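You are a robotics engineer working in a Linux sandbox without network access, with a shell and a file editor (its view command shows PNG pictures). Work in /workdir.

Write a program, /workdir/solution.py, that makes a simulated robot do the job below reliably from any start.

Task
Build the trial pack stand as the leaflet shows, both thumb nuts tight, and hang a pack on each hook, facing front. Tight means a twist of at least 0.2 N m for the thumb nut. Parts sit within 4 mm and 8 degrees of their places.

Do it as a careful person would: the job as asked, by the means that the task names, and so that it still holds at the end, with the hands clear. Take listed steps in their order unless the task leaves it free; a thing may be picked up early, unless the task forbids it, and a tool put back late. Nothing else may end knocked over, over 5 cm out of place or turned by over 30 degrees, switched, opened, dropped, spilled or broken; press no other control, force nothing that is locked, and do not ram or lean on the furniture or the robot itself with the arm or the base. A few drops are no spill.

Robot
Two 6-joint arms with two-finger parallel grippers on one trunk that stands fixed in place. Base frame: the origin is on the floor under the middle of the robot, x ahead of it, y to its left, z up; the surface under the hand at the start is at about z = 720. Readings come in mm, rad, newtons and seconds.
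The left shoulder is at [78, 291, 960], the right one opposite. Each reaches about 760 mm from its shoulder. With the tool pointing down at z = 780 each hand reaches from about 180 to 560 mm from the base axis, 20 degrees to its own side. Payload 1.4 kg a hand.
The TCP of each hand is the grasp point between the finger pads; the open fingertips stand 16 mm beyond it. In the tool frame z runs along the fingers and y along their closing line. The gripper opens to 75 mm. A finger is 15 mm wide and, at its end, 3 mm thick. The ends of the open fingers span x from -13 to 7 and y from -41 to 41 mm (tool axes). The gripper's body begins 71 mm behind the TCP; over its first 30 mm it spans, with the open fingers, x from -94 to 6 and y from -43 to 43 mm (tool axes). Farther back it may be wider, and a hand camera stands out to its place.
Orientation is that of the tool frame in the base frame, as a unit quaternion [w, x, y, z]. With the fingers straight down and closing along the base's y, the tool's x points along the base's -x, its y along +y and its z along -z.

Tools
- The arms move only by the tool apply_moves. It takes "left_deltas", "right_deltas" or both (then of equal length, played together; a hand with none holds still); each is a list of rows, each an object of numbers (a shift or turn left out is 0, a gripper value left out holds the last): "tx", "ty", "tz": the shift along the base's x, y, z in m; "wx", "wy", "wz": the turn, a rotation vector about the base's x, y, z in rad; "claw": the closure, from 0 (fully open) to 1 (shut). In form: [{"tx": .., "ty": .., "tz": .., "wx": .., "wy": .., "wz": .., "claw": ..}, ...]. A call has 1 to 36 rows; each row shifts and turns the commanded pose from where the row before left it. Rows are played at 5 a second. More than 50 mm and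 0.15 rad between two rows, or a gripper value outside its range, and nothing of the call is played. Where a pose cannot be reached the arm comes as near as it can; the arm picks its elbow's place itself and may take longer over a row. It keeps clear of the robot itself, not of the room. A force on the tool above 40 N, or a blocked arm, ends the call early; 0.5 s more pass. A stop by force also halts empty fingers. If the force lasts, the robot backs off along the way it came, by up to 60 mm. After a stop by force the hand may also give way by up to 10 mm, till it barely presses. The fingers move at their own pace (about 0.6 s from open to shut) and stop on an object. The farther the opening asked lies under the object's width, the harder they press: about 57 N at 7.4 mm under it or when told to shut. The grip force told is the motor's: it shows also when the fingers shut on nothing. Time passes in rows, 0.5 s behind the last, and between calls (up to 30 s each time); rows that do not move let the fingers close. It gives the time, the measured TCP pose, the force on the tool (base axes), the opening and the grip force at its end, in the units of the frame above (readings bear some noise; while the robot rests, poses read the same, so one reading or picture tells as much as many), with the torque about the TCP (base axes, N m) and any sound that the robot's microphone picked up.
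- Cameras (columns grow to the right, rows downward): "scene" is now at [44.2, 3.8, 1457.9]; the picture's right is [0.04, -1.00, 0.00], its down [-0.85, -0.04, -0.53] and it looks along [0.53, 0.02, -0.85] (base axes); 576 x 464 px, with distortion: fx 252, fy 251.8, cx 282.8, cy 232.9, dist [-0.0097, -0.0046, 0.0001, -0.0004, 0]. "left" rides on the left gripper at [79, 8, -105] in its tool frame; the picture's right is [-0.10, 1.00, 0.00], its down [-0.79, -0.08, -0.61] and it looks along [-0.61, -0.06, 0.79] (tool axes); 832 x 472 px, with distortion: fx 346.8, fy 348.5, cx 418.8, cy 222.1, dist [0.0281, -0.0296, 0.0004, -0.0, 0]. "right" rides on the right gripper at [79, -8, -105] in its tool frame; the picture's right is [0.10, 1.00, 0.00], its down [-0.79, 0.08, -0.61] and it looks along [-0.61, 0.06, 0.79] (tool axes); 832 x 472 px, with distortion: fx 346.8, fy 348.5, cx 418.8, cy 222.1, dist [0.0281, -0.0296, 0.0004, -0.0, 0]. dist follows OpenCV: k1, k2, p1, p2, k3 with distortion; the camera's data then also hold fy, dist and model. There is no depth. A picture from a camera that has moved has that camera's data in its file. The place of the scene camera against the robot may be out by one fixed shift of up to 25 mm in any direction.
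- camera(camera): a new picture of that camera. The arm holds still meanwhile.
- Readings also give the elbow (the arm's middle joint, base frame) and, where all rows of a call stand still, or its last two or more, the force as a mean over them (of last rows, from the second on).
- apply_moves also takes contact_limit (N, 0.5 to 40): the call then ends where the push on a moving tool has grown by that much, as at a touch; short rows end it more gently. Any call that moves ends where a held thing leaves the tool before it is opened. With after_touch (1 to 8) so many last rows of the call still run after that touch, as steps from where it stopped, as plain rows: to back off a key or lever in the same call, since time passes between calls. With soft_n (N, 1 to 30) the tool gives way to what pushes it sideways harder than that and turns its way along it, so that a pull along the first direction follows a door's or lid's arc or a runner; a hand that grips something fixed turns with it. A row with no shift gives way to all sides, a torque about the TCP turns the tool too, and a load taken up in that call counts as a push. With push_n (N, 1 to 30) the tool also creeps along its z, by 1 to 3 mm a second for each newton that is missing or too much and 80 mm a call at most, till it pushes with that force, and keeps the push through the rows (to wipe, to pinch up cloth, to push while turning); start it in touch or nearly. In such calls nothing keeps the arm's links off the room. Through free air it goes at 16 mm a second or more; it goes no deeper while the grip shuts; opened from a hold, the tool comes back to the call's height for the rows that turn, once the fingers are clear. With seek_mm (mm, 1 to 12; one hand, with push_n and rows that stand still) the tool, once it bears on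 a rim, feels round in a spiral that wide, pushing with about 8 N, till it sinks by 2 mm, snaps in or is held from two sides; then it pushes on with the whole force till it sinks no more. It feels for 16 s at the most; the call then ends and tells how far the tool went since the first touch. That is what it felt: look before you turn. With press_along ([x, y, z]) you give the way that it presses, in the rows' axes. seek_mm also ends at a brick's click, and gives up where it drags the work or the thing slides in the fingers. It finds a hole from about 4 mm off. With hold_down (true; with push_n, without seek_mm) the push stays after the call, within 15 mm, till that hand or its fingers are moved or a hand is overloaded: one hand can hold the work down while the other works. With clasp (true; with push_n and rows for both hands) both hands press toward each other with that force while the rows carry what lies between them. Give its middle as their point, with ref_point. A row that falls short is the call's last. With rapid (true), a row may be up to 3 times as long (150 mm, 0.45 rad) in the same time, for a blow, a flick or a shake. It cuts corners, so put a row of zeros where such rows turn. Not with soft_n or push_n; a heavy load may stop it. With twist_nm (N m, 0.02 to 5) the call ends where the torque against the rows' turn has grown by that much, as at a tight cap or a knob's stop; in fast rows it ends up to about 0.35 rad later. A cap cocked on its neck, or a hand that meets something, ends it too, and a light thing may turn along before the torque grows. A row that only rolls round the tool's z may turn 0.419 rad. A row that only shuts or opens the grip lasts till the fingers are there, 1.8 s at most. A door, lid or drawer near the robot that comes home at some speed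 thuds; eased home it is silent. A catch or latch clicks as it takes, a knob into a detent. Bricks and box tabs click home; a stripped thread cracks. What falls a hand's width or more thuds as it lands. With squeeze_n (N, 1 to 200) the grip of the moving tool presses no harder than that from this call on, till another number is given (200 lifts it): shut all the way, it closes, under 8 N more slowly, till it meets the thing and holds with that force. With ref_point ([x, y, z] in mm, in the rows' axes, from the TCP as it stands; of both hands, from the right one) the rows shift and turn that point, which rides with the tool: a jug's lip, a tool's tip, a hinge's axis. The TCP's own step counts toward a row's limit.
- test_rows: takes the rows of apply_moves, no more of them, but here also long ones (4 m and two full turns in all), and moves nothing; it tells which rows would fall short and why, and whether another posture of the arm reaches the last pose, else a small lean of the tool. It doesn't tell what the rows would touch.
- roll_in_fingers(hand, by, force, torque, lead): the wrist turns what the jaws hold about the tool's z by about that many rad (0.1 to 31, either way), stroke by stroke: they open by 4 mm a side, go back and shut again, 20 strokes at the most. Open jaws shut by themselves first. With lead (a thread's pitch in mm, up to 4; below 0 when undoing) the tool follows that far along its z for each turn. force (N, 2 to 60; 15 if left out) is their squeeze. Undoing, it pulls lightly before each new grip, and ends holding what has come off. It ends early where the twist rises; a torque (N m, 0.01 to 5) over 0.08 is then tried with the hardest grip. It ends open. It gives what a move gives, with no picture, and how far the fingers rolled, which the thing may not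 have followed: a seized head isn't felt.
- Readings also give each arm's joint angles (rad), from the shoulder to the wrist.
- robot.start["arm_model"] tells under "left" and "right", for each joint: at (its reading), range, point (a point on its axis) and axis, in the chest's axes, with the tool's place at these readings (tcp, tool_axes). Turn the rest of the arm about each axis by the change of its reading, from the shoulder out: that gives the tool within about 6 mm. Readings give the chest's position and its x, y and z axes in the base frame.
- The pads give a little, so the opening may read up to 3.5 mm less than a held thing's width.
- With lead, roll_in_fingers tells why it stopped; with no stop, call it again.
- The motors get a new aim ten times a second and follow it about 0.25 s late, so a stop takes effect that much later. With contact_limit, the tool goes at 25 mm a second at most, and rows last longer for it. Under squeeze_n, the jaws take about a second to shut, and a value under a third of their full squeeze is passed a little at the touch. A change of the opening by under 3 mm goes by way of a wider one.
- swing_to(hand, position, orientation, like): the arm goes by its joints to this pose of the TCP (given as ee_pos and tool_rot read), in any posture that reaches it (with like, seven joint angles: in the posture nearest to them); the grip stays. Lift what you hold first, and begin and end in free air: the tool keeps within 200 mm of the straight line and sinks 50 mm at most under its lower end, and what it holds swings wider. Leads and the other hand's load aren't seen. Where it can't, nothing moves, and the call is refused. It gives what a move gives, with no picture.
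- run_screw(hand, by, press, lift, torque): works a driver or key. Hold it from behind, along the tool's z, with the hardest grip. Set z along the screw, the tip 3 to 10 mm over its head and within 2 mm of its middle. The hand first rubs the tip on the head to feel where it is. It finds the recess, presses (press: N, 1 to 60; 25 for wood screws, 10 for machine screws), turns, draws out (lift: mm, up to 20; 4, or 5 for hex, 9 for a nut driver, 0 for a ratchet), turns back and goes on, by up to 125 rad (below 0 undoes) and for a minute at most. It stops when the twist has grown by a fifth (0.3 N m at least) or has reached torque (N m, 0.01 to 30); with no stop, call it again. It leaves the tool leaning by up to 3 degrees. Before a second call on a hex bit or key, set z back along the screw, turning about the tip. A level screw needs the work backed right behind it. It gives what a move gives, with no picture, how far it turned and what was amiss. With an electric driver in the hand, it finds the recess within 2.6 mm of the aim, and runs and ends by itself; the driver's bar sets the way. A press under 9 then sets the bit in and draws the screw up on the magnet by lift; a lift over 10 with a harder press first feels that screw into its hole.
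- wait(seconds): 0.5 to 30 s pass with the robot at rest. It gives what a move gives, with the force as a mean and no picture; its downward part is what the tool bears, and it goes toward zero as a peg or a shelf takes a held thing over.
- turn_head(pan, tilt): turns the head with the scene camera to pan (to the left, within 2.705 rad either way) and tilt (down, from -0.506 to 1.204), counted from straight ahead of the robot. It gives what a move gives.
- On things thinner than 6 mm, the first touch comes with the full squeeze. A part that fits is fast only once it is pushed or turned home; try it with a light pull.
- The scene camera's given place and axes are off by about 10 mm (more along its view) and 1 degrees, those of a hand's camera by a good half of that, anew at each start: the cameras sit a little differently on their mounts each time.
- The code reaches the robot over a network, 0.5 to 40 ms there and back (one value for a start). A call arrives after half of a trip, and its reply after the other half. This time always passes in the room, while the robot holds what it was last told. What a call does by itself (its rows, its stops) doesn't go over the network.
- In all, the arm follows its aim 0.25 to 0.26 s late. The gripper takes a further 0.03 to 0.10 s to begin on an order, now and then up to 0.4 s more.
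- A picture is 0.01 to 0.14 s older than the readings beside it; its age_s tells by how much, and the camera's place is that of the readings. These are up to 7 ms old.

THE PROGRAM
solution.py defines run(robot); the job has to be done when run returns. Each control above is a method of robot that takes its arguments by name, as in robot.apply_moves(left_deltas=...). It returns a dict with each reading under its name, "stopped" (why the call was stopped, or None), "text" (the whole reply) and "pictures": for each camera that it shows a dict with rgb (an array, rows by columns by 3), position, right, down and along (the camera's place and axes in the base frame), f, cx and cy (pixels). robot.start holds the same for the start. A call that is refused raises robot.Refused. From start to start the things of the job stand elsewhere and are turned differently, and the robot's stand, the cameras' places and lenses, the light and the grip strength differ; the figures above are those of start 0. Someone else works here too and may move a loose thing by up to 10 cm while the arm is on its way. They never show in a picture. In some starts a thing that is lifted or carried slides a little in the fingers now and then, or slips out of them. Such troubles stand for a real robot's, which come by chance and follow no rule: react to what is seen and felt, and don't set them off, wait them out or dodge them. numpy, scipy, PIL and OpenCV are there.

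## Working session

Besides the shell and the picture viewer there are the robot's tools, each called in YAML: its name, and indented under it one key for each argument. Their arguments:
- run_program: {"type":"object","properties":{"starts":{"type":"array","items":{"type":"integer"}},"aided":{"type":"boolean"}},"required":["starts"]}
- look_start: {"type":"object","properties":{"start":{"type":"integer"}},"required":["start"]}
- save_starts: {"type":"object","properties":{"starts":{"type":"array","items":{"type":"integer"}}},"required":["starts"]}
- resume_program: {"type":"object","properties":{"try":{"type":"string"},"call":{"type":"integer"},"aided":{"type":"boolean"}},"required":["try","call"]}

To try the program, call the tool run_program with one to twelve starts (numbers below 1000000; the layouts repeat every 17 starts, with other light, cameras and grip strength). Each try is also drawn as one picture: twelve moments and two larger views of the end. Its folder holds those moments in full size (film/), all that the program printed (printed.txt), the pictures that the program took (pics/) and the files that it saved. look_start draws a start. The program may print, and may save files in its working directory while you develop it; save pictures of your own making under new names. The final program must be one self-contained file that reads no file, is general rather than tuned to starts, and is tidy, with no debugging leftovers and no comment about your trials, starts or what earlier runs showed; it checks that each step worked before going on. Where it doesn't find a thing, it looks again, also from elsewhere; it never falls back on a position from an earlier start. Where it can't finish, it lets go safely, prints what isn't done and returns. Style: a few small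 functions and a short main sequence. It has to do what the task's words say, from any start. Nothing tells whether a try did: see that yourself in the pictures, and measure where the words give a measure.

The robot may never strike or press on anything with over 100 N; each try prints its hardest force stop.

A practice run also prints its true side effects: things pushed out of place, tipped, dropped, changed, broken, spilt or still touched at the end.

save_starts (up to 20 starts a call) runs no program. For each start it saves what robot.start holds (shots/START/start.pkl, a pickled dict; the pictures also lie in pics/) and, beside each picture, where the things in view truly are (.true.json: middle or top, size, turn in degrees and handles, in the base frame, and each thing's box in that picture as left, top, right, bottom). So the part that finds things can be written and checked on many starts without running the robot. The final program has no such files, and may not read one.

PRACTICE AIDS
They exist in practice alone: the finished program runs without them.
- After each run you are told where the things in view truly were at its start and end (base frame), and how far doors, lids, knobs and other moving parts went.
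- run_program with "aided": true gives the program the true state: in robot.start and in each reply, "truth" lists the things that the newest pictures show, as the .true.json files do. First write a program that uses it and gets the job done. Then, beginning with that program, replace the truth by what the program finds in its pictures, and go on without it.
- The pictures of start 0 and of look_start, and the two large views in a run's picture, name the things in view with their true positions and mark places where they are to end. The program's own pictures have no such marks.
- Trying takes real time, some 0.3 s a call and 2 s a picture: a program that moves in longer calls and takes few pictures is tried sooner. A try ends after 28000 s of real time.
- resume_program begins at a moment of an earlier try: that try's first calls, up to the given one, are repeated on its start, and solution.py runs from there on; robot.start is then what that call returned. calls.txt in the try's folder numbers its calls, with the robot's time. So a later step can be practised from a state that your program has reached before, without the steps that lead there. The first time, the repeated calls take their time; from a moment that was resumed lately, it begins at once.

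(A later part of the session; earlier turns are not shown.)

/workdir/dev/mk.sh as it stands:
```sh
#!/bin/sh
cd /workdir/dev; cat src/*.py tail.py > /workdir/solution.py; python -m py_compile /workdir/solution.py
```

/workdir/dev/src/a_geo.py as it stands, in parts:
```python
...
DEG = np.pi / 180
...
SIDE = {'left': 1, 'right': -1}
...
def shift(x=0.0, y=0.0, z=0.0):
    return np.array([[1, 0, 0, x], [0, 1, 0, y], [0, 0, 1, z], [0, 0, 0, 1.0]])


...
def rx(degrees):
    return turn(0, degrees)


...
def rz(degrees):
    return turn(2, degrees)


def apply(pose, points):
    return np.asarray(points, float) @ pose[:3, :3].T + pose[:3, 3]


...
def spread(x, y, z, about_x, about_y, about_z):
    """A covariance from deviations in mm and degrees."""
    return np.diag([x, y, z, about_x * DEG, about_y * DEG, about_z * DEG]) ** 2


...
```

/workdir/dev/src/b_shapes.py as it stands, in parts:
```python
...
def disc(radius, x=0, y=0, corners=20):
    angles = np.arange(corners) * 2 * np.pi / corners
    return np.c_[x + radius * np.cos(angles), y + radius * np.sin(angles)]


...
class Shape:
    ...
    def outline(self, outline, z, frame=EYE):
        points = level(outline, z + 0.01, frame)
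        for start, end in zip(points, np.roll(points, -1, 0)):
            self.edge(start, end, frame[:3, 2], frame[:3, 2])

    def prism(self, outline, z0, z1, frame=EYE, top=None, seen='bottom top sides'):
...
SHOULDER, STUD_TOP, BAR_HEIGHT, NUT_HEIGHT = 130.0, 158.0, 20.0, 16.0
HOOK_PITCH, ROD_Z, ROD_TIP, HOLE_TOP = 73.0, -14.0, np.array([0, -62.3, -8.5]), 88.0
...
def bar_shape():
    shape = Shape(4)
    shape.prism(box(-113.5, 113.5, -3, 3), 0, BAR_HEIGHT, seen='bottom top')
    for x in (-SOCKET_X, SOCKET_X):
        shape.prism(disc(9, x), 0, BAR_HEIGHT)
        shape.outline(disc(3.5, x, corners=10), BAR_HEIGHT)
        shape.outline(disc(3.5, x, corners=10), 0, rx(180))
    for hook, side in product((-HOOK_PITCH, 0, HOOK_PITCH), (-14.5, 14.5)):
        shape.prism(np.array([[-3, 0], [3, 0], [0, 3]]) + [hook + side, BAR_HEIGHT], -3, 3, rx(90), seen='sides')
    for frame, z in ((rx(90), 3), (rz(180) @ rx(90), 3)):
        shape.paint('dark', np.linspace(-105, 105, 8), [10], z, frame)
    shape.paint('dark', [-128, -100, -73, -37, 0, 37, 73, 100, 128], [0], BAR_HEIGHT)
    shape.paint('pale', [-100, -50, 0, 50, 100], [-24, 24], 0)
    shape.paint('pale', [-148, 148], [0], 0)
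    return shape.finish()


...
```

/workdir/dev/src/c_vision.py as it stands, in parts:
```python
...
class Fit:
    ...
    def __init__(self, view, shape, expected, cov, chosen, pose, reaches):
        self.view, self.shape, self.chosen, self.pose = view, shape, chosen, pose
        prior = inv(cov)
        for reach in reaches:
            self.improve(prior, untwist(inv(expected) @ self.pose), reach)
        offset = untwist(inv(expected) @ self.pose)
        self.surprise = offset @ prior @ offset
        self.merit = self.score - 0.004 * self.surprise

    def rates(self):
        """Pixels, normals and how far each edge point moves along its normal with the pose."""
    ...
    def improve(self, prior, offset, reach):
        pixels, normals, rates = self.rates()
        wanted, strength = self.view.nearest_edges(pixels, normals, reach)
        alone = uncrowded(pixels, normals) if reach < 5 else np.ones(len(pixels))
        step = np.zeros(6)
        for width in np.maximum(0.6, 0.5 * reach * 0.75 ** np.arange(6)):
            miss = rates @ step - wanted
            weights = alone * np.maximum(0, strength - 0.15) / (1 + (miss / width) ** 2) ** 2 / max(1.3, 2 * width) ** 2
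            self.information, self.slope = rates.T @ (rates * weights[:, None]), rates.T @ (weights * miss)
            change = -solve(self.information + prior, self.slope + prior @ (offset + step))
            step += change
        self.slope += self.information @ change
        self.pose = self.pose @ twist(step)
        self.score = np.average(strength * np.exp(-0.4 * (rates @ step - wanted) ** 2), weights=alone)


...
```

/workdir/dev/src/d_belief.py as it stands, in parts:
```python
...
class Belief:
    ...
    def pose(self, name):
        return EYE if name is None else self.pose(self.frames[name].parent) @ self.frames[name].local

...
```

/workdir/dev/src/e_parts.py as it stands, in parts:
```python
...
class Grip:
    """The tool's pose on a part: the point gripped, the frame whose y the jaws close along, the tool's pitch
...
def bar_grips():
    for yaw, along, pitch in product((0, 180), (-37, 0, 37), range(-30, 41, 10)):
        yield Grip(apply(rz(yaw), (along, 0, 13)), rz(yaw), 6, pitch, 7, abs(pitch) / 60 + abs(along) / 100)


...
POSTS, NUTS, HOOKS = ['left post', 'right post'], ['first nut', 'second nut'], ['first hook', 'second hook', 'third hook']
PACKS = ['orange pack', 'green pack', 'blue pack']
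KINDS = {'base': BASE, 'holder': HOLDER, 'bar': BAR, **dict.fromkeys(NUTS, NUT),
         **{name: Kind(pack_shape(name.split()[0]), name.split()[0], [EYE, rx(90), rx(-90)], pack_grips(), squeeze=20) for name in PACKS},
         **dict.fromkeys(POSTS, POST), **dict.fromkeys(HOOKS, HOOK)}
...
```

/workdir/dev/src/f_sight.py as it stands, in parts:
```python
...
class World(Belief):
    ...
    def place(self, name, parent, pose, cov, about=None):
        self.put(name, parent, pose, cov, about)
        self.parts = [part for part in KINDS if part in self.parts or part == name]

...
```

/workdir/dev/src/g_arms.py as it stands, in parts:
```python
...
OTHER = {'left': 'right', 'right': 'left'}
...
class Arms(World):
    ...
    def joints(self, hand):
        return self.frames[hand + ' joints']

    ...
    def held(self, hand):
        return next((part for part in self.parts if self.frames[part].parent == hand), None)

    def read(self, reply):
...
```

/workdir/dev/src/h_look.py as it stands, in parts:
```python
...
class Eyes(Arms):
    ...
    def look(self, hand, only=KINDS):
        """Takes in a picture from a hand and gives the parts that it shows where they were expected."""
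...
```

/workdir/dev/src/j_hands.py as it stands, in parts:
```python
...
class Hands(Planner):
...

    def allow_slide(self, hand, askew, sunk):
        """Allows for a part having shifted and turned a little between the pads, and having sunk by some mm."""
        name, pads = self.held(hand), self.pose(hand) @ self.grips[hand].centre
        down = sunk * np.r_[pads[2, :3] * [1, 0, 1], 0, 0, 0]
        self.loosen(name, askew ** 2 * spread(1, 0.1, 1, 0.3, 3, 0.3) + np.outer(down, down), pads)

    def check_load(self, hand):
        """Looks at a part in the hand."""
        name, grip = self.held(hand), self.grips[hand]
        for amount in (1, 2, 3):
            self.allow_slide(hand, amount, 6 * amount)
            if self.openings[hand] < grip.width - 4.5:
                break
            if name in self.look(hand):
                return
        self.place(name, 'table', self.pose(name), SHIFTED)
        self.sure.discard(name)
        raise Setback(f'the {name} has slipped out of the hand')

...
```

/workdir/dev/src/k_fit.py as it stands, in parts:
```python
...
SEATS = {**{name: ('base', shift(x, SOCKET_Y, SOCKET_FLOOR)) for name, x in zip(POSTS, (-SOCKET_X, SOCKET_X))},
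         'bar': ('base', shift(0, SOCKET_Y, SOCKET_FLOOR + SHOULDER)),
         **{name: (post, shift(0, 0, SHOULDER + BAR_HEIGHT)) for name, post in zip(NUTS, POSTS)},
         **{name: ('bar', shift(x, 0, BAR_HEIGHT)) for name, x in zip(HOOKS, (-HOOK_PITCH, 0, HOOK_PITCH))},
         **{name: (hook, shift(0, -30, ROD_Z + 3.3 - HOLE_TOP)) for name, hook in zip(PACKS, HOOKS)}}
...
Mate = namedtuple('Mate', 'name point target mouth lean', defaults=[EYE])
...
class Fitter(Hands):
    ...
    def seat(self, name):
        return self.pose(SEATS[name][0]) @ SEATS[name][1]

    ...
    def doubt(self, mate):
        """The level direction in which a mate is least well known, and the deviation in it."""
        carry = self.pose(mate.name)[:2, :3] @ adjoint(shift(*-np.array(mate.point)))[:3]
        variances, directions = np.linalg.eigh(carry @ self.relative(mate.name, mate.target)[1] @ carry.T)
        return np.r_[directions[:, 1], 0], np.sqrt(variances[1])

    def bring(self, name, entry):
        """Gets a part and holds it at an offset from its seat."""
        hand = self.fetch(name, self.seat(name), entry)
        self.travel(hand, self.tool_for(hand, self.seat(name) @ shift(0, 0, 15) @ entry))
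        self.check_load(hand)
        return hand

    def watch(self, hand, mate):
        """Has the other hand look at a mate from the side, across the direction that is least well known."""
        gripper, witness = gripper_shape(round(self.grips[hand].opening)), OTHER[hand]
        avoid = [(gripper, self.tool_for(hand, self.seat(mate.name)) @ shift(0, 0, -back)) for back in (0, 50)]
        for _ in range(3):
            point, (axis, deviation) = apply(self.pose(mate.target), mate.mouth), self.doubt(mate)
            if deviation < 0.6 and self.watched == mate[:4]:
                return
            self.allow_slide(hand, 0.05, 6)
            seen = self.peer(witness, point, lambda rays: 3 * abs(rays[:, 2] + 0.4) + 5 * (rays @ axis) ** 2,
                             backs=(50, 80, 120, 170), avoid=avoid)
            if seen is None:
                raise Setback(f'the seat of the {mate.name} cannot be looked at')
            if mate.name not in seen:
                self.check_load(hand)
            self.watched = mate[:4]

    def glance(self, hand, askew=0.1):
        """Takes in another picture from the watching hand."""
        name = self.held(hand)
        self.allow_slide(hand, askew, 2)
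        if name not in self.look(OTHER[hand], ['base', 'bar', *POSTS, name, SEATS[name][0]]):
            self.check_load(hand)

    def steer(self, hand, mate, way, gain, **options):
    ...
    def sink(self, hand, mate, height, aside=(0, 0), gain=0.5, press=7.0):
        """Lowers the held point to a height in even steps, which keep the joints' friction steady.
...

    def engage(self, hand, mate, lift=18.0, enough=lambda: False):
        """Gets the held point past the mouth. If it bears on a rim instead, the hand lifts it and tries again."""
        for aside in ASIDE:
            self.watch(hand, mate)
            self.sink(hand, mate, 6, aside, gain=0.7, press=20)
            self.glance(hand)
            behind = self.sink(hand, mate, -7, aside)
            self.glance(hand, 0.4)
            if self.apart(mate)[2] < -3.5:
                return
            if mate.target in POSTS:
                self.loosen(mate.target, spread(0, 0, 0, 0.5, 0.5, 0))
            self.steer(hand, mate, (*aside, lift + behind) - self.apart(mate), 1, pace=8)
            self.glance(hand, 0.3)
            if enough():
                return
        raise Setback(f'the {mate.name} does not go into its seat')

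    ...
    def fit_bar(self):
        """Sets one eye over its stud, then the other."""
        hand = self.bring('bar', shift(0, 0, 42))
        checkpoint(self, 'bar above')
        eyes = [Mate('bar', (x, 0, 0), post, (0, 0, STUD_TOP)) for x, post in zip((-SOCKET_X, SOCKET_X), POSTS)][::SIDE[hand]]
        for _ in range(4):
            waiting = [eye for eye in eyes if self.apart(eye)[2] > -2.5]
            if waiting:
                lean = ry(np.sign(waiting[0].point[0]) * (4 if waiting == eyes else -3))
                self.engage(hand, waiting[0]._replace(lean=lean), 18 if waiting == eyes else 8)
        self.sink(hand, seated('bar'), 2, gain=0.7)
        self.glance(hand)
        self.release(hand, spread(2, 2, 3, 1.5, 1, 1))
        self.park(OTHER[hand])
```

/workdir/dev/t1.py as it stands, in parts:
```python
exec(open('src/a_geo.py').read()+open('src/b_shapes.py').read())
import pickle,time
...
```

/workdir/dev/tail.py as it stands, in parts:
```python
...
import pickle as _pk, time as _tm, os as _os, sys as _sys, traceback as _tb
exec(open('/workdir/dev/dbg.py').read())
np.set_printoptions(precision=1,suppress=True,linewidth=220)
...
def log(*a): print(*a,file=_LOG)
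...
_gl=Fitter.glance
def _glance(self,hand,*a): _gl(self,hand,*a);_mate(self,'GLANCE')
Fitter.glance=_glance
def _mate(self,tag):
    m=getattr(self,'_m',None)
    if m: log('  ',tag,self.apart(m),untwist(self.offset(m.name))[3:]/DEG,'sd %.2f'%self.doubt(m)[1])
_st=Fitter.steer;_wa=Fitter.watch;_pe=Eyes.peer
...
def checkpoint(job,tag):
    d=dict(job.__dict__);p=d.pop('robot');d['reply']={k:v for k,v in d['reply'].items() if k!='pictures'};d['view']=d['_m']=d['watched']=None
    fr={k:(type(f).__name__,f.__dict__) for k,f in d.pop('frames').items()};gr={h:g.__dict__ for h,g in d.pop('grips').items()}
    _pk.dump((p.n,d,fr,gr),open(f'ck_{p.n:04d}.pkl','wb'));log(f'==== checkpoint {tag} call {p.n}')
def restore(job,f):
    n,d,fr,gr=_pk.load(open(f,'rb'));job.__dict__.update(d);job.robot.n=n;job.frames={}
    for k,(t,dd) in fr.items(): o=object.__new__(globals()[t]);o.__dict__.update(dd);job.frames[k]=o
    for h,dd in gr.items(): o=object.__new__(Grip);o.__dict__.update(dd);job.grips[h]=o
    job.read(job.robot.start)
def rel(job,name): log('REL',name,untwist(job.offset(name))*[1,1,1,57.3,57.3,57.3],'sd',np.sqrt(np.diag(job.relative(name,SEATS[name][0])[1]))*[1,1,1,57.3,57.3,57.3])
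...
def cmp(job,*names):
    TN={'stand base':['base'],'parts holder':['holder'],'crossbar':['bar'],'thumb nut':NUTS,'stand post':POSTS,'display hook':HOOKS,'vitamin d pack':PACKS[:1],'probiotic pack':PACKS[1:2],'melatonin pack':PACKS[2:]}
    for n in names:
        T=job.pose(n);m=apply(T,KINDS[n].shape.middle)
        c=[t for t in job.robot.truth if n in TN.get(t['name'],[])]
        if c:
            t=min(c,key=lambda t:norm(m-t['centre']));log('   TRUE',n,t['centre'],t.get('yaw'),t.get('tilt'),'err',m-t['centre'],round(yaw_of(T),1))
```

View /tmp/a.png

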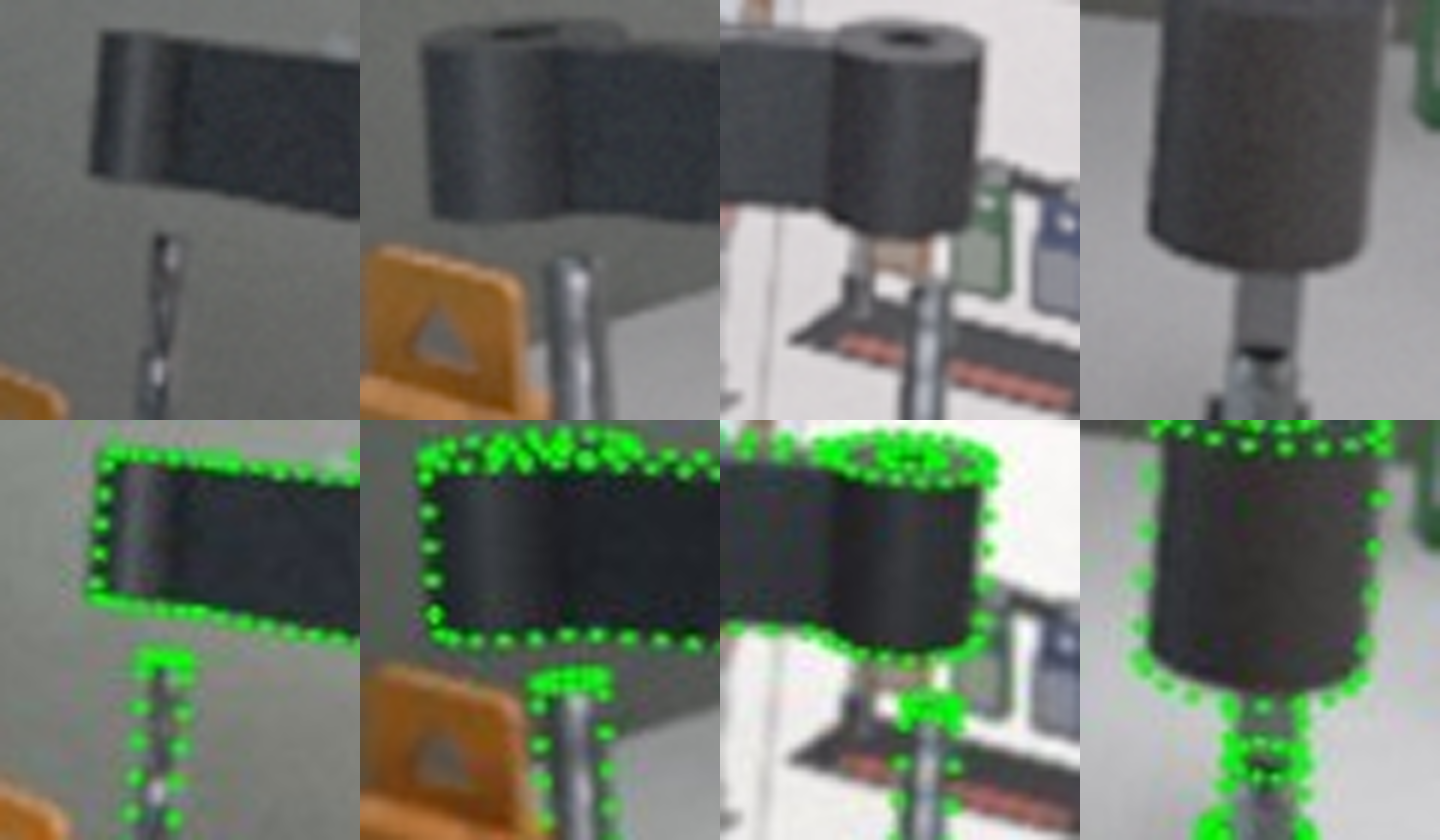

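```bash
cd /workdir/dev; python3 - <<'E'
import cv2,numpy as np
R='../runs/030_start2/'
def crop(im,x,y,w=90,h=110,s=5): return cv2.resize(im[y-h//2:y+h//2,x-w//2:x+w//2],None,fx=s,fy=s,interpolation=cv2.INTER_CUBIC)
rows=[]
for raw,ov,x,y in(('301_right',261,420,345),('303_right',263,420,345)):
    a=cv2.imread(R+f'pics/{raw}.png')[::-1,::-1];a=(255*(a/255.)**.6).astype(np.uint8);b=cv2.imread(R+f'ov_{ov:04d}.jpg')
    rows+=[crop(a,x,y),crop(b,x,y)]
cv2.imwrite('/tmp/a.png',np.hstack(rows))
E
```

```text
(no output)
```

View /tmp/a.png

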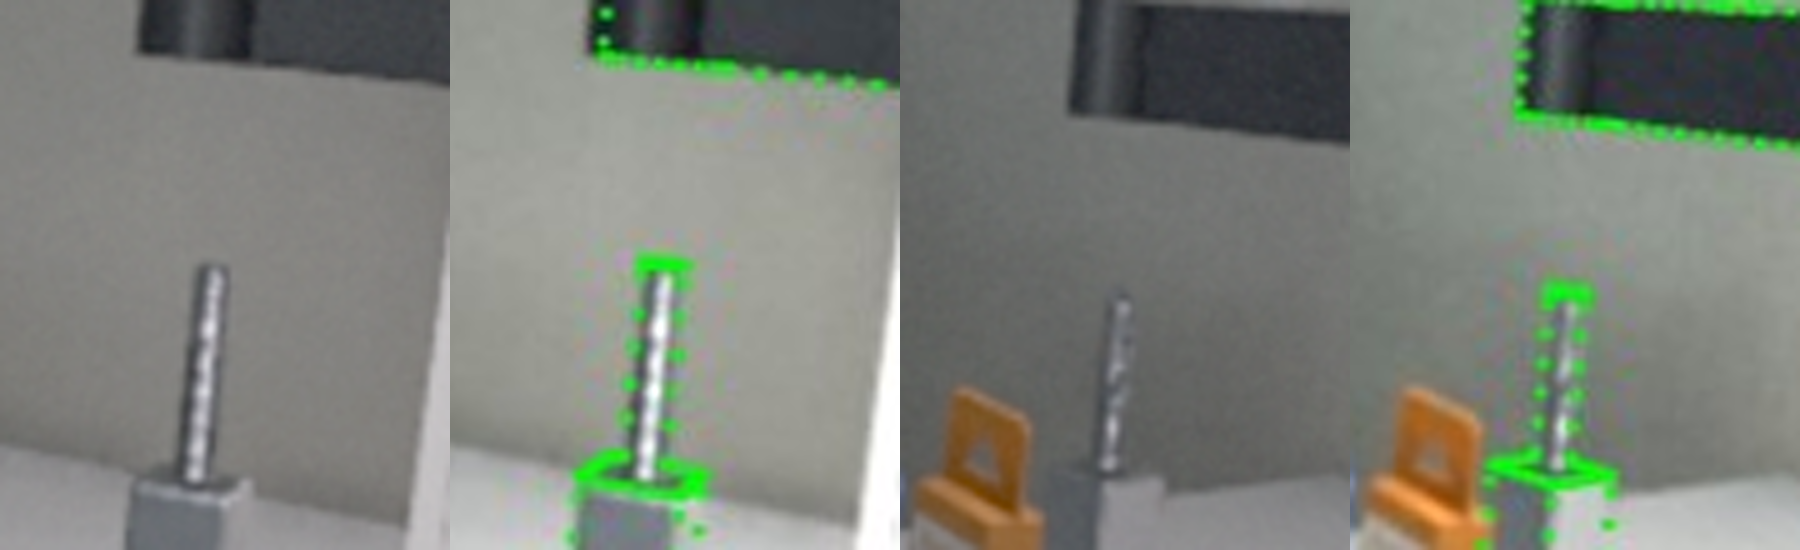

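```bash
cd /workdir/dev; python3 - <<'E'
import cv2,numpy as np
R='../runs/030_start2/'
def crop(im,x,y,w=110,h=250,s=3.5): return cv2.resize(im[y-h//2:y+h//2,x-w//2:x+w//2],None,fx=s,fy=s,interpolation=cv2.INTER_CUBIC)
rows=[]
for raw,ov,x,y in(('298_left',259,425,345),('321_left',280,425,345)):
    a=cv2.imread(R+f'pics/{raw}.png')[::-1,::-1];a=(255*(a/255.)**.6).astype(np.uint8);b=cv2.imread(R+f'ov_{ov:04d}.jpg')
    rows+=[crop(a,x,y),crop(b,x,y)]
cv2.imwrite('/tmp/a.png',np.hstack(rows))
E
```

```text
(no output)
```

View /tmp/a.png

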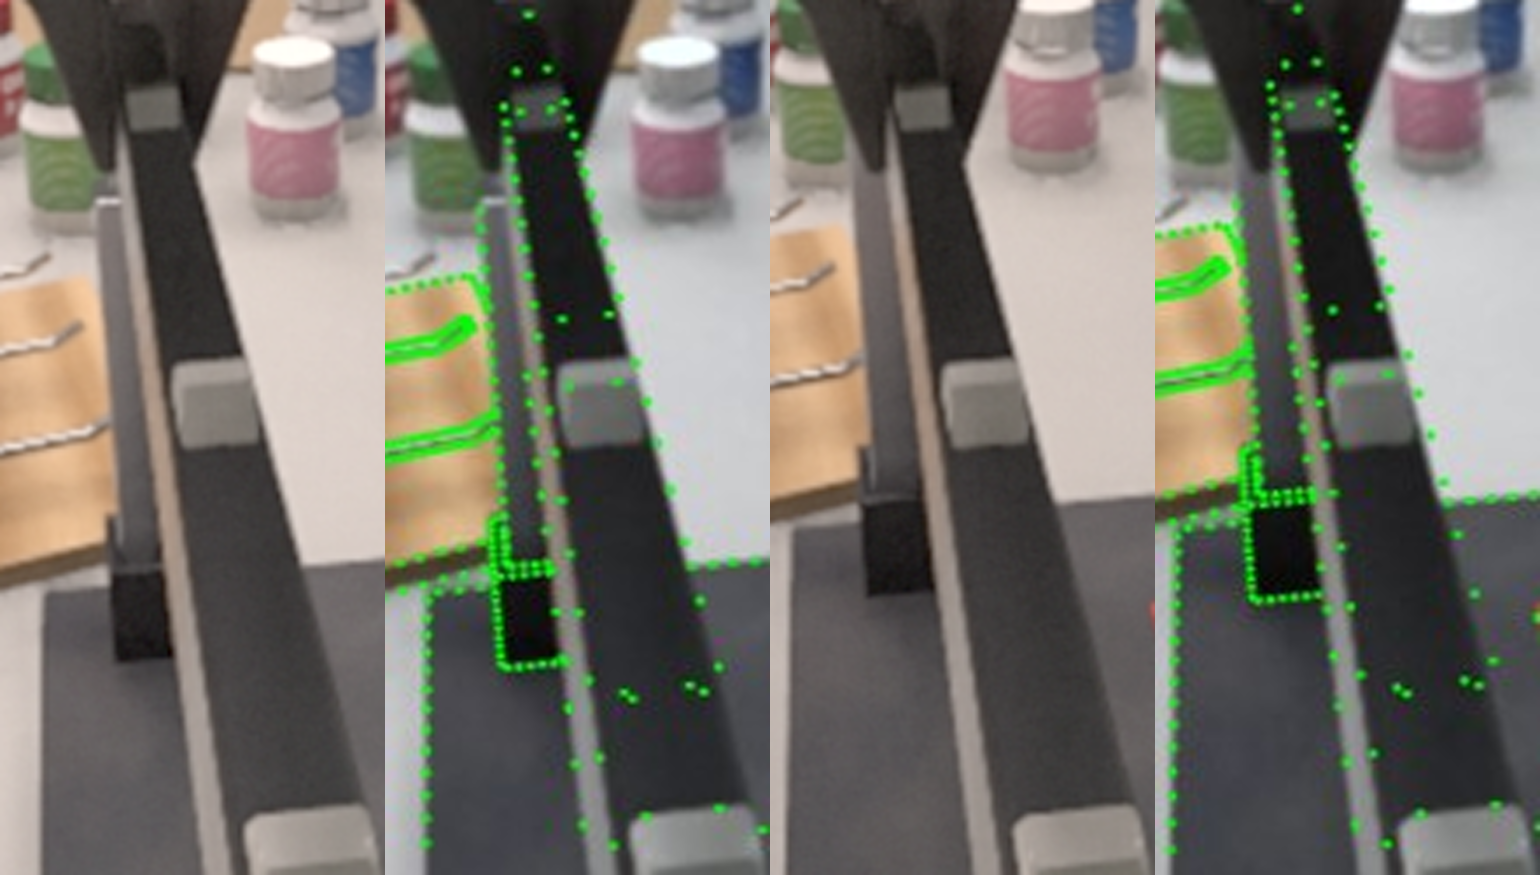

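```bash
cd /workdir/dev; python3 - <<'E'
import cv2,numpy as np
def crop(f,x,y,w,h,s):
    im=cv2.imread(f)[::-1,::-1];im=(255*(im/255.)**.6).astype(np.uint8)
    return cv2.resize(im[y-h//2:y+h//2,x-w//2:x+w//2],None,fx=s,fy=s,interpolation=cv2.INTER_CUBIC)
a=crop('../runs/030_start2/pics/320_right.png',150,290,240,50,6)
b=crop('../runs/030_start2/pics/301_right.png',520,295,240,50,6)
import glob
print(sorted(glob.glob('../runs/029_start2/pics/*left.png'))[:4])
f=sorted(glob.glob('../runs/029_start2/pics/*left.png'))[0]
c=crop(f,420,340,360,130,4)
cv2.imwrite('/tmp/a.png',np.vstack([a,b,c]))
E
```

```text
['../runs/029_start2/pics/276_left.png', '../runs/029_start2/pics/279_left.png', '../runs/029_start2/pics/283_left.png', '../runs/029_start2/pics/293_left.png']
```

View /tmp/a.png

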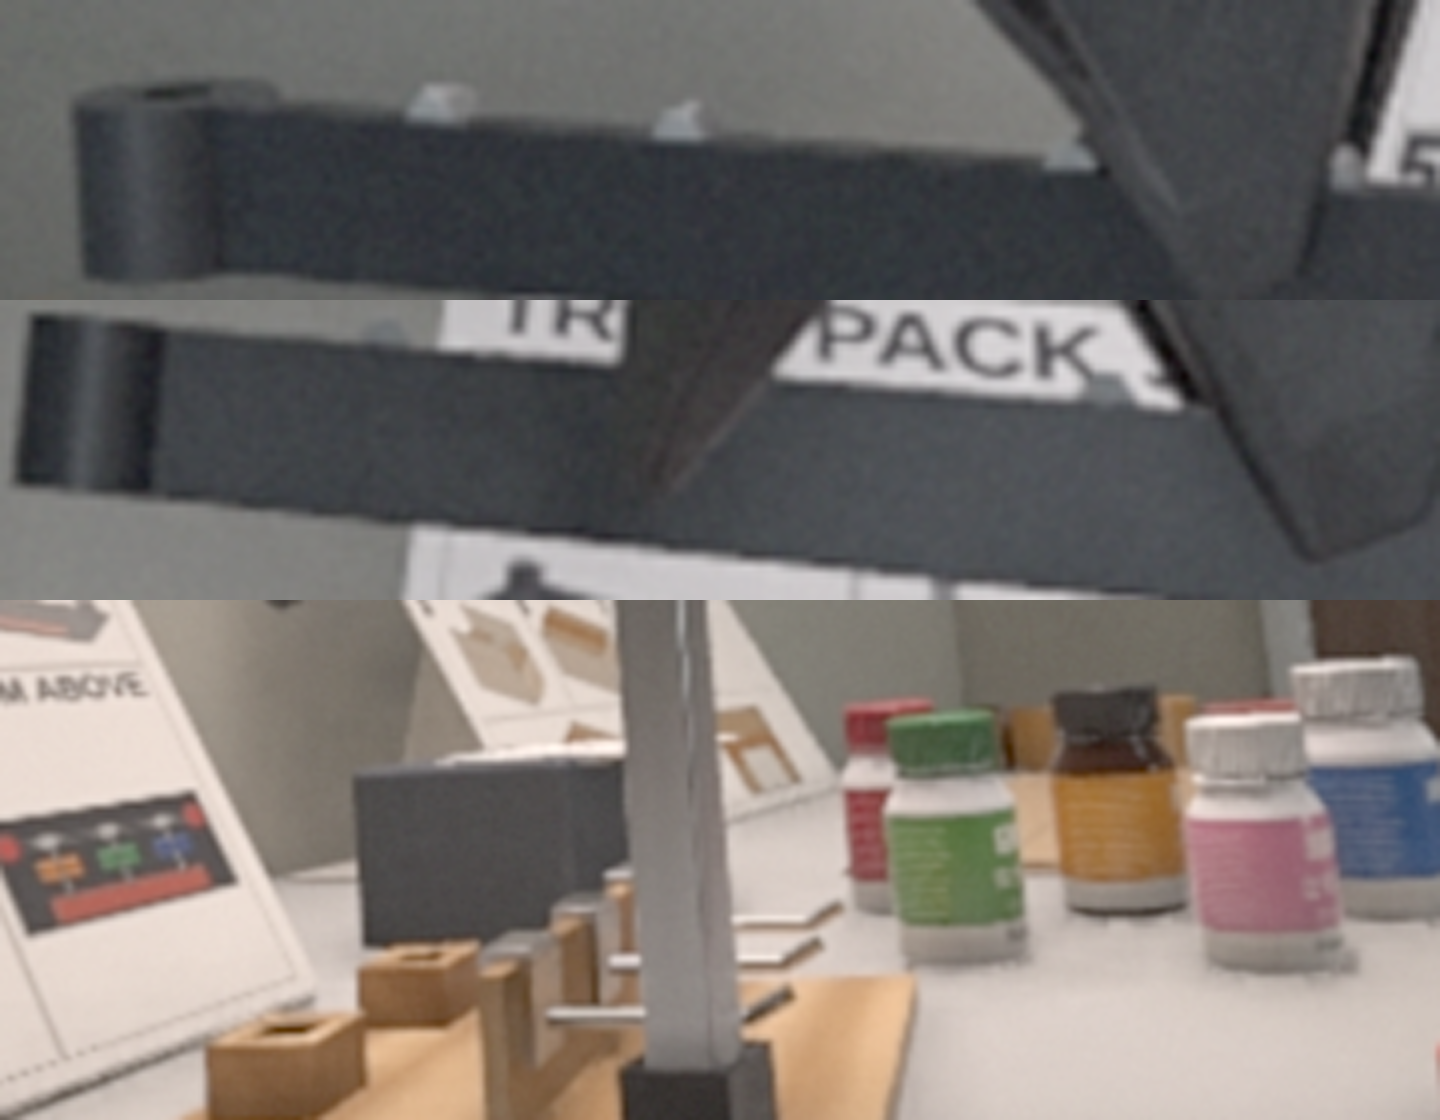

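```bash
cd /workdir/dev; cat > ed.py <<'E'
def sub(f,a,b):
    f='/workdir/dev/'+(f if '/' in f or f=='tail.py' else 'src/'+f)
    s=open(f).read();assert s.count(a)==1,(f,a,s.count(a));open(f,'w').write(s.replace(a,b))
E
python3 - <<'E'
from ed import sub
sub('b_shapes.py',"""        shape.prism(disc(9, x), 0, BAR_HEIGHT)
        shape.outline(disc(3.5, x, corners=10), BAR_HEIGHT)
        shape.outline(disc(3.5, x, corners=10), 0, rx(180))
    for hook, side in product((-HOOK_PITCH, 0, HOOK_PITCH), (-14.5, 14.5)):
        shape.prism(np.array([[-3, 0], [3, 0], [0, 3]]) + [hook + side, BAR_HEIGHT], -3, 3, rx(90), seen='sides')
""","""        shape.prism(disc(9, x), 0, BAR_HEIGHT)
        shape.outline(disc(3.5, x, corners=10), BAR_HEIGHT)
    for hook, side in product((-HOOK_PITCH, 0, HOOK_PITCH), (-14.5, 14.5)):
        stop = np.array([[-3, 0.1], [3, 0.1], [1.5, 3], [-1.5, 3]]) + [hook + side, BAR_HEIGHT]
        shape.prism(stop, -3, 3, rx(90), seen='sides')
""")
sub('b_shapes.py',"""0, BAR_HEIGHT, seen='bottom top')
""","""0, BAR_HEIGHT, seen='bottom top')
    shape.spacing = 1.8
""")
sub('c_vision.py',"""        self.merit = self.score - 0.004 * self.surprise
""","""        self.merit = (self.score + self.key_score) / 2 - 0.004 * self.surprise
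""")
sub('c_vision.py',"""        self.score = np.average(strength * np.exp(-0.4 * (rates @ step - wanted) ** 2), weights=alone)
""","""        matches = strength * np.exp(-0.4 * (rates @ step - wanted) ** 2)
        leverage = (rates * solve(rates.T @ rates + prior, rates.T).T).sum(1)
        self.score, self.key_score = np.average(matches, weights=alone), np.average(matches, weights=alone * leverage)
""")
sub('e_parts.py',"""    for yaw, along, pitch in product((0, 180), (-37, 0, 37), range(-30, 41, 10)):
        yield Grip(apply(rz(yaw), (along, 0, 13)), rz(yaw), 6, pitch, 7, abs(pitch) / 60 + abs(along) / 100)
""","""    for yaw, along, pitch in product((0, 180), (-80, -37, 0, 37, 80), range(-30, 41, 10)):
        eye_in_view = along == -80 and 10 <= pitch <= 30
        yield Grip(apply(rz(yaw), (along, 0, 13)), rz(yaw), 6, pitch, 7, abs(pitch) / 60 + abs(along) / 60, eye_in_view)
""")
sub('j_hands.py','''    def allow_slide(self, hand, askew, sunk):
        """Allows for a part having shifted and turned a little between the pads, and having sunk by some mm."""''','''    def allow_slide(self, hand, shifted, turned, sunk):
        """Allows for a part having shifted, turned and sunk between the pads, by some mm and degrees."""''')
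sub('j_hands.py',"askew ** 2 * spread(1, 0.1, 1, 0.3, 3, 0.3) + np.outer(down, down)","spread(shifted, shifted / 10, shifted, turned / 10, turned, turned / 10) + np.outer(down, down)")
sub('j_hands.py',"self.allow_slide(hand, amount, 6 * amount)","self.allow_slide(hand, amount, 3 * amount, 6 * amount)")
sub('k_fit.py',"""        for _ in range(3):
            point, (axis, deviation) = apply(self.pose(mate.target), mate.mouth), self.doubt(mate)
            if deviation < 0.6 and self.watched == mate[:4]:
                return
            self.allow_slide(hand, 0.05, 6)
""","""        before = np.inf
        for _ in range(3):
            point, (axis, deviation) = apply(self.pose(mate.target), mate.mouth), self.doubt(mate)
            if self.watched == mate[:4] and not 0.6 < deviation < 0.85 * before:
                return
            before = deviation if self.watched else np.inf
            self.allow_slide(hand, *((0.05, 0.15) if self.watched else (2.5, 1.5)), 6)
""")
sub('k_fit.py','''    def glance(self, hand, askew=0.1):
        """Takes in another picture from the watching hand."""
        name = self.held(hand)
        self.allow_slide(hand, askew, 2)
        if name not in self.look(OTHER[hand], ['base', 'bar', *POSTS, name, SEATS[name][0]]):
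            self.check_load(hand)
''','''    def glance(self, hand, askew=0.1, both=True):
        """Takes in a picture from the watching hand and one from the holding hand."""
        name = self.held(hand)
        stand = ['base', 'bar', *POSTS, name, SEATS[name][0]]
        self.allow_slide(hand, askew, 3 * askew, 2)
        if name not in self.look(OTHER[hand], stand):
            self.check_load(hand)
        elif both:
            self.look(hand, stand)
''')
sub('k_fit.py',"            self.glance(hand, 0.4)\n","            self.glance(hand, 0.4, both=False)\n")
sub('k_fit.py',"""            if enough():
                return
""","")
sub('k_fit.py',", enough=lambda: False","")
sub('k_fit.py',"POSTS)][::SIDE[hand]]","POSTS)]\n        eyes.sort(key=lambda eye: -norm(apply(self.frames['bar'].local, eye.point)))")
sub('tail.py',"def _glance(self,hand,*a): _gl(self,hand,*a)","def _glance(self,hand,*a,**k): _gl(self,hand,*a,**k)")
E
cat > script.py <<'E'
restore(job,'/workdir/runs/022_start2/ck_0239.pkl');job.watched=None
for n in POSTS: job.place(n,'base',job.seat(n),spread(.4,.4,.3,.5,.5,1.5),job.seat(n))
job.fit_bar();rel(job,'bar')
for name in POSTS: rel(job,name)
checkpoint(job,'bar')
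E
python3 - <<'E'
from ed import sub
sub('tail.py',"'sd %.2f'%self.doubt(m)[1])","'sd %.2f'%self.doubt(m)[1],*([terr(self,m.name,m.target)] if tag!=' step' and self.robot.truth else []))")
open('/workdir/dev/tail.py','a').write('''
_TN={'stand base':['base'],'parts holder':['holder'],'crossbar':['bar'],'thumb nut':NUTS,'stand post':POSTS,'display hook':HOOKS,'vitamin d pack':PACKS[:1],'probiotic pack':PACKS[1:2],'melatonin pack':PACKS[2:]}
def terr(job,a,b):
    e=[]
    for n in (a,b):
        m=apply(job.pose(n),KINDS[n].shape.middle);c=[t for t in job.robot.truth if n in _TN.get(t['name'],[])]
        if not c: return ''
        e.append(min((m-t['centre'] for t in c),key=norm))
    return 'ERR '+str((e[0]-e[1])@job.pose('base')[:3,:3])
''')
E
./mk.sh
```

```text
(no output)
```

resume_program:
  try: "022_start2"
  call: 239
  aided: true

```text
start 2: the program ran to its end; ended at 411 s after 57 calls; force stops 0; side effects: none; picture: runs/031_start2/film.png
truly, at the start (base frame, mm): stand base middle [598.0, 98.0, 739.0], turned -93.0 degrees; stand post middle [608.0, -122.0, 809.0], turned -75.0 degrees; stand post middle [629.0, -199.0, 809.0], turned -75.0 degrees; crossbar middle [412.0, 43.0, 731.0], turned -89.0 degrees; display hook middle [514.0, -135.0, 755.0], turned -75.0 degrees; vitamin d pack middle [614.0, 373.0, 767.0], turned -100.0 degrees; display hook middle [528.0, -185.0, 755.0], turned -75.0 degrees; probiotic pack middle [410.0, 213.0, 767.0], turned -5.0 degrees; display hook middle [542.0, -235.0, 755.0], turned -75.0 degrees; melatonin pack middle [477.0, 252.0, 767.0], turned 174.0 degrees; thumb nut middle [351.0, 219.0, 728.0], turned 6.0 degrees; thumb nut middle [351.0, 29.0, 728.0], turned 71.0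 degrees; magnesium bottle middle [375.0, -425.0, 764.0], turned -80.0 degrees; biotin bottle middle [405.0, -340.0, 758.0], turned -105.0 degrees; turmeric bottle middle [465.0, -425.0, 763.0], turned -65.0 degrees; brown carton left bottom flap middle [395.0, -580.0, 728.0], turned to 0.0 degrees (shut 90.0, open 0.0)
truly, at the end (base frame, mm): stand base middle [438.0, 34.0, 739.0], turned -87.0 degrees; stand post middle [461.0, 157.0, 807.0], turned 3.0 degrees; stand post middle [475.0, -86.0, 807.0], turned -87.0 degrees; crossbar middle [468.0, 35.0, 869.0], turned -87.0 degrees; display hook middle [514.0, -135.0, 755.0], turned -74.0 degrees; vitamin d pack middle [614.0, 373.0, 767.0], turned -100.0 degrees; display hook middle [528.0, -185.0, 755.0], turned -74.0 degrees; display hook middle [542.0, -235.0, 755.0], turned -74.0 degrees; melatonin pack middle [541.0, 329.0, 767.0], turned -112.0 degrees; thumb nut middle [351.0, 219.0, 728.0], turned 6.0 degrees; thumb nut middle [346.0, -193.0, 728.0], turned 163.0 degrees; magnesium bottle middle [375.0, -425.0, 764.0], turned -80.0 degrees; parts holder middle [560.0, -176.0, 742.0], turned -74.0 degrees; leaflet middle [793.0, -31.0, 853.0], turned -86.0 degrees; brown carton left bottom flap middle [395.0, -580.0, 728.0], turned to 0.0 degrees (shut 90.0, open 0.0); brown carton front bottom flap middle [391.0, -610.0, 722.0], turned to 0.0 degrees (shut 90.0, open 0.0)
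truly, parts that move: brown carton left bottom flap turns from 90 (shut) to 0 (open) degrees: 0 at the start, 0 to 0 on the way, 0 at the end; brown carton front bottom flap turns from 90 (shut) to 0 (open) degrees: 0 at the start, 0 to 0 on the way, 0 at the end
calls 296 time 91
```

```bash
cd /workdir/dev; ./lg 031 . 110 | grep -v ' sink \|^ ->' | head -90
```

```text
#239 bring bar [ 0. 0. 42.]
#239 fetch bar [465.8 35.1 858.9] [ 0. 0. 42.]
#239 plan bar [ 0.1 0.1 42. ]
#239 grasp bar left grip(p20 w6 b7)
#239 travel right [ 135.2 -506.7 1000. ]
#240 travel left [351.1 276.9 800.8] 
 #242 left barb:70 blup:78 grep:79 orap:81
 #246 left barb:69 blup:80 grep:87 orap:88 firn:97
#253 check_load left
 #254 left blup:81 grep:74 barb:71 orap:81
#254 travel left [461.1 117.7 935.1]
#256 check_load left
 #257 left holh:79 basb:92 barb:57 lefp:71
==== checkpoint bar above call 257
#257 engage left 
#257 watch left 
#257 travel right [ 473.1 -112. 932.6] 
 #259 right basb:88 barb:69 rigp:62 lefp:87
 ray az 93 el -24 d 171
 WATCH [-6.5 0.5 26. ] [0.2 0.8 0.4] sd 4.20 ERR [-1.6 -0.2 -2.2]
#259 travel right [419. -90.7 944.1] 
 #261 right barb:79 holh:80 lefp:63 rigp:79 thih:82 sech:70 firh:81
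 ray az 3 el -22 d 202
 WATCH [-3.6 0.6 29.4] [0.2 0.7 0.4] sd 1.39 ERR [-0.8 0.9 1. ]
#261 travel right [ 474.2 -113.6 930.9] 
 #263 right basb:91 barb:64 rigp:51 lefp:84
 ray az 93 el -24 d 172
 WATCH [-3.7 0.5 27.4] [0.2 0.7 0.4] sd 0.79 ERR [-0.8 0.8 0. ]
 #270 right basb:91 barb:71 rigp:53 lefp:45
 #271 left basb:88 barb:53 lefp:63
 GLANCE [-0.6 -0.2 7.5] [-0.2 3.8 -0.2] sd 0.66 ERR [ 0.1 -0.3 -0.2]
 #276 right basb:90 barb:79 rigp:62 lefp:63
 GLANCE [-0.4 -0.5 -8.2] [-0.2 4.1 -0.3] sd 0.77 ERR [-0.5 0.4 -0.4]
#276 engage left 
#276 watch left 
#276 travel right [351.4 128.5 933.2] 
 #278 right blup:79 barb:91 lefp:69
 ray az 17 el -7 d 247
 WATCH [2. 1.1 8.6] [-0.2 4.2 -0.2] sd 0.57 ERR [ 0.9 1.4 -0.4]
 #280 right barb:84 lefp:68
 #281 left basb:91 barb:57 lefp:76
 GLANCE [-0.6 -0.6 3.2] [-0.4 3.9 0. ] sd 0.43 ERR [-0.6 1.3 -0.3]
 #286 right barb:85 lefp:73
 GLANCE [ 1. 0. -6.9] [-0.1 3.7 0. ] sd 0.48 ERR [0.9 0.8 0. ]
 #290 right barb:84 lefp:65
 #291 left basb:90 barb:66 lefp:66
 GLANCE [ 1.1 0.5 -1. ] [-0.1 0.4 0.2] sd 0.54 ERR [-1. 1.1 -0.1]
#291 release left 
#291 let_go left grip(p20 w6 b7)
 #294 left holh:79 basb:90 barb:68 rigp:65 lefp:63
 #295 right barb:81 blup:80 lefp:74
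#295 travel right [ 135.2 -506.7 1000. ]
REL bar [ 0.5 0. -0.7 0.5 0.1 -0. ] sd [0.5 0.5 0.5 0.7 0.2 0.3]
REL left post [-0.1 0.2 -0.1 -0.2 -0.1 -0.3] sd [0.4 0.3 0.3 0.2 0.2 0.6]
REL right post [-0.1 0.2 -2. -0.3 0.6 -0.1] sd [1.1 0.8 0.5 0.4 0.5 1.2]
==== checkpoint bar call 296
 bar on base [466.1 34.5 869.8] -86.6 tilt 0.3 True
 left post on base [459. 157. 807.5] -86.9 tilt 0.5 True
 right post on base [473.8 -87.5 806.3] -86.7 tilt 0.7 True
```

```bash
cd /workdir/dev; cat > ovs.py <<'E'
import sys,cv2,numpy as np,glob
R=glob.glob(f'/workdir/runs/{sys.argv[1]}*')[0]
ims=[]
for a in sys.argv[2:]:
    p=a.split(':');im=cv2.imread(f'{R}/ov_{int(p[0]):04d}.jpg')
    if len(p)>1:
        x,y,s=map(float,p[1].split(','));w,h=416/s,354/s;x0=int(np.clip(x-w/2,0,832-w));y0=int(np.clip(y-h/2,0,472-h))
        im=cv2.resize(im[y0:y0+int(h),x0:x0+int(w)],(416,354),interpolation=cv2.INTER_CUBIC)
    else: im=cv2.resize(im,(624,354),interpolation=cv2.INTER_AREA)
    cv2.putText(im,p[0],(3,14),0,.5,(0,255,255),1);ims.append(im)
rows=[[]]
for im in ims:
    if sum(i.shape[1] for i in rows[-1])+im.shape[1]>1250: rows.append([])
    rows[-1].append(im)
W=max(sum(i.shape[1] for i in r) for r in rows)
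cv2.imwrite('/tmp/a.png',np.vstack([np.pad(np.hstack(r),((0,0),(0,W-sum(i.shape[1] for i in r)),(0,0))) for r in rows]))
E
python3 ovs.py 031 263:410,350,1.5 271:420,350,1.5 281:420,350,1.5
```

```text
(no output)
```

View /tmp/a.png

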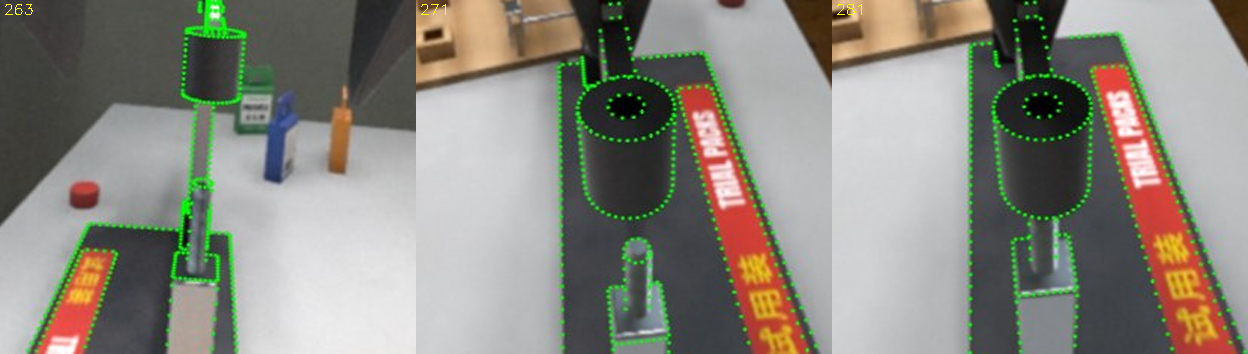

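```bash
cd /workdir/dev; cat > script.py <<'E'
restore(job,'/workdir/runs/031_start2/ck_0296.pkl')
name='first nut'
hand=job.bring(name,shift(0,0,18))
m=Mate(name,(0,0,0),POSTS[0],(0,0,STUD_TOP))
job.watch(hand,m)
job.sink(hand,m,6,gain=.7,press=20);job.glance(hand)
checkpoint(job,'nut above')
job.sink(hand,m,-6);job.glance(hand,.4)
checkpoint(job,'nut on')
log(job.joints(hand).angles/DEG)
for k in range(2):
    job.read(robot.roll_in_fingers(hand=hand,by=6.3,force=20,torque=.3,lead=1.0))
    log(job.reply['text'])
    job.allow_slide(hand,2,2,2);job.look(OTHER[hand]);cmp(job,name,'bar',POSTS[0]);_mate(job,'ROLLED')
E
./mk.sh
```

```text
(no output)
```

resume_program:
  try: "031_start2"
  call: 296
  aided: true

```text
start 2: the program ran to its end; ended at 458 s after 44 calls; force stops 0; side effects: hooks nut is still touched; picture: runs/032_start2/film.png
truly, at the start (base frame, mm): stand base middle [598.0, 98.0, 739.0], turned -93.0 degrees; stand post middle [608.0, -122.0, 809.0], turned -75.0 degrees; stand post middle [629.0, -199.0, 809.0], turned -75.0 degrees; crossbar middle [412.0, 43.0, 731.0], turned -89.0 degrees; display hook middle [514.0, -135.0, 755.0], turned -75.0 degrees; vitamin d pack middle [614.0, 373.0, 767.0], turned -100.0 degrees; display hook middle [528.0, -185.0, 755.0], turned -75.0 degrees; probiotic pack middle [410.0, 213.0, 767.0], turned -5.0 degrees; display hook middle [542.0, -235.0, 755.0], turned -75.0 degrees; melatonin pack middle [477.0, 252.0, 767.0], turned 174.0 degrees; thumb nut middle [351.0, 219.0, 728.0], turned 6.0 degrees; thumb nut middle [351.0, 29.0, 728.0], turned 71.0 degrees; magnesium bottle middle [375.0, -425.0, 764.0], turned -80.0 degrees; biotin bottle middle [405.0, -340.0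, 758.0], turned -105.0 degrees; turmeric bottle middle [465.0, -425.0, 763.0], turned -65.0 degrees; brown carton left bottom flap middle [395.0, -580.0, 728.0], turned to 0.0 degrees (shut 90.0, open 0.0)
truly, at the end (base frame, mm): stand base middle [438.0, 34.0, 739.0], turned -87.0 degrees; stand post middle [460.0, 156.0, 807.0], turned 4.0 degrees; stand post middle [475.0, -87.0, 807.0], turned -87.0 degrees; crossbar middle [467.0, 33.0, 870.0], turned -86.0 degrees; display hook middle [514.0, -135.0, 755.0], turned -74.0 degrees; vitamin d pack middle [614.0, 373.0, 767.0], turned -100.0 degrees; display hook middle [528.0, -185.0, 755.0], turned -74.0 degrees; probiotic pack middle [512.0, 469.0, 767.0], turned 18.0 degrees; display hook middle [542.0, -235.0, 755.0], turned -74.0 degrees; melatonin pack middle [541.0, 329.0, 767.0], turned -112.0 degrees; thumb nut middle [460.0, 155.0, 892.0], turned 64.0 degrees; leaflet middle [793.0, -31.0, 853.0], turned -86.0 degrees; parts holder middle [560.0, -176.0, 742.0], turned -74.0 degrees
truly, parts that move: brown carton left bottom flap turns from 90 (shut) to 0 (open) degrees: 0 at the start, 0 to 0 on the way, 0 at the end; brown carton left wall turns from 90 (shut) to 0 (open) degrees: 2 at the start, 2 to 2 on the way, 2 at the end; brown carton back bottom flap turns from 90 (shut) to 0 (open) degrees: 0 at the start, 0 to 0 on the way, 0 at the end
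calls 340 time 95
```

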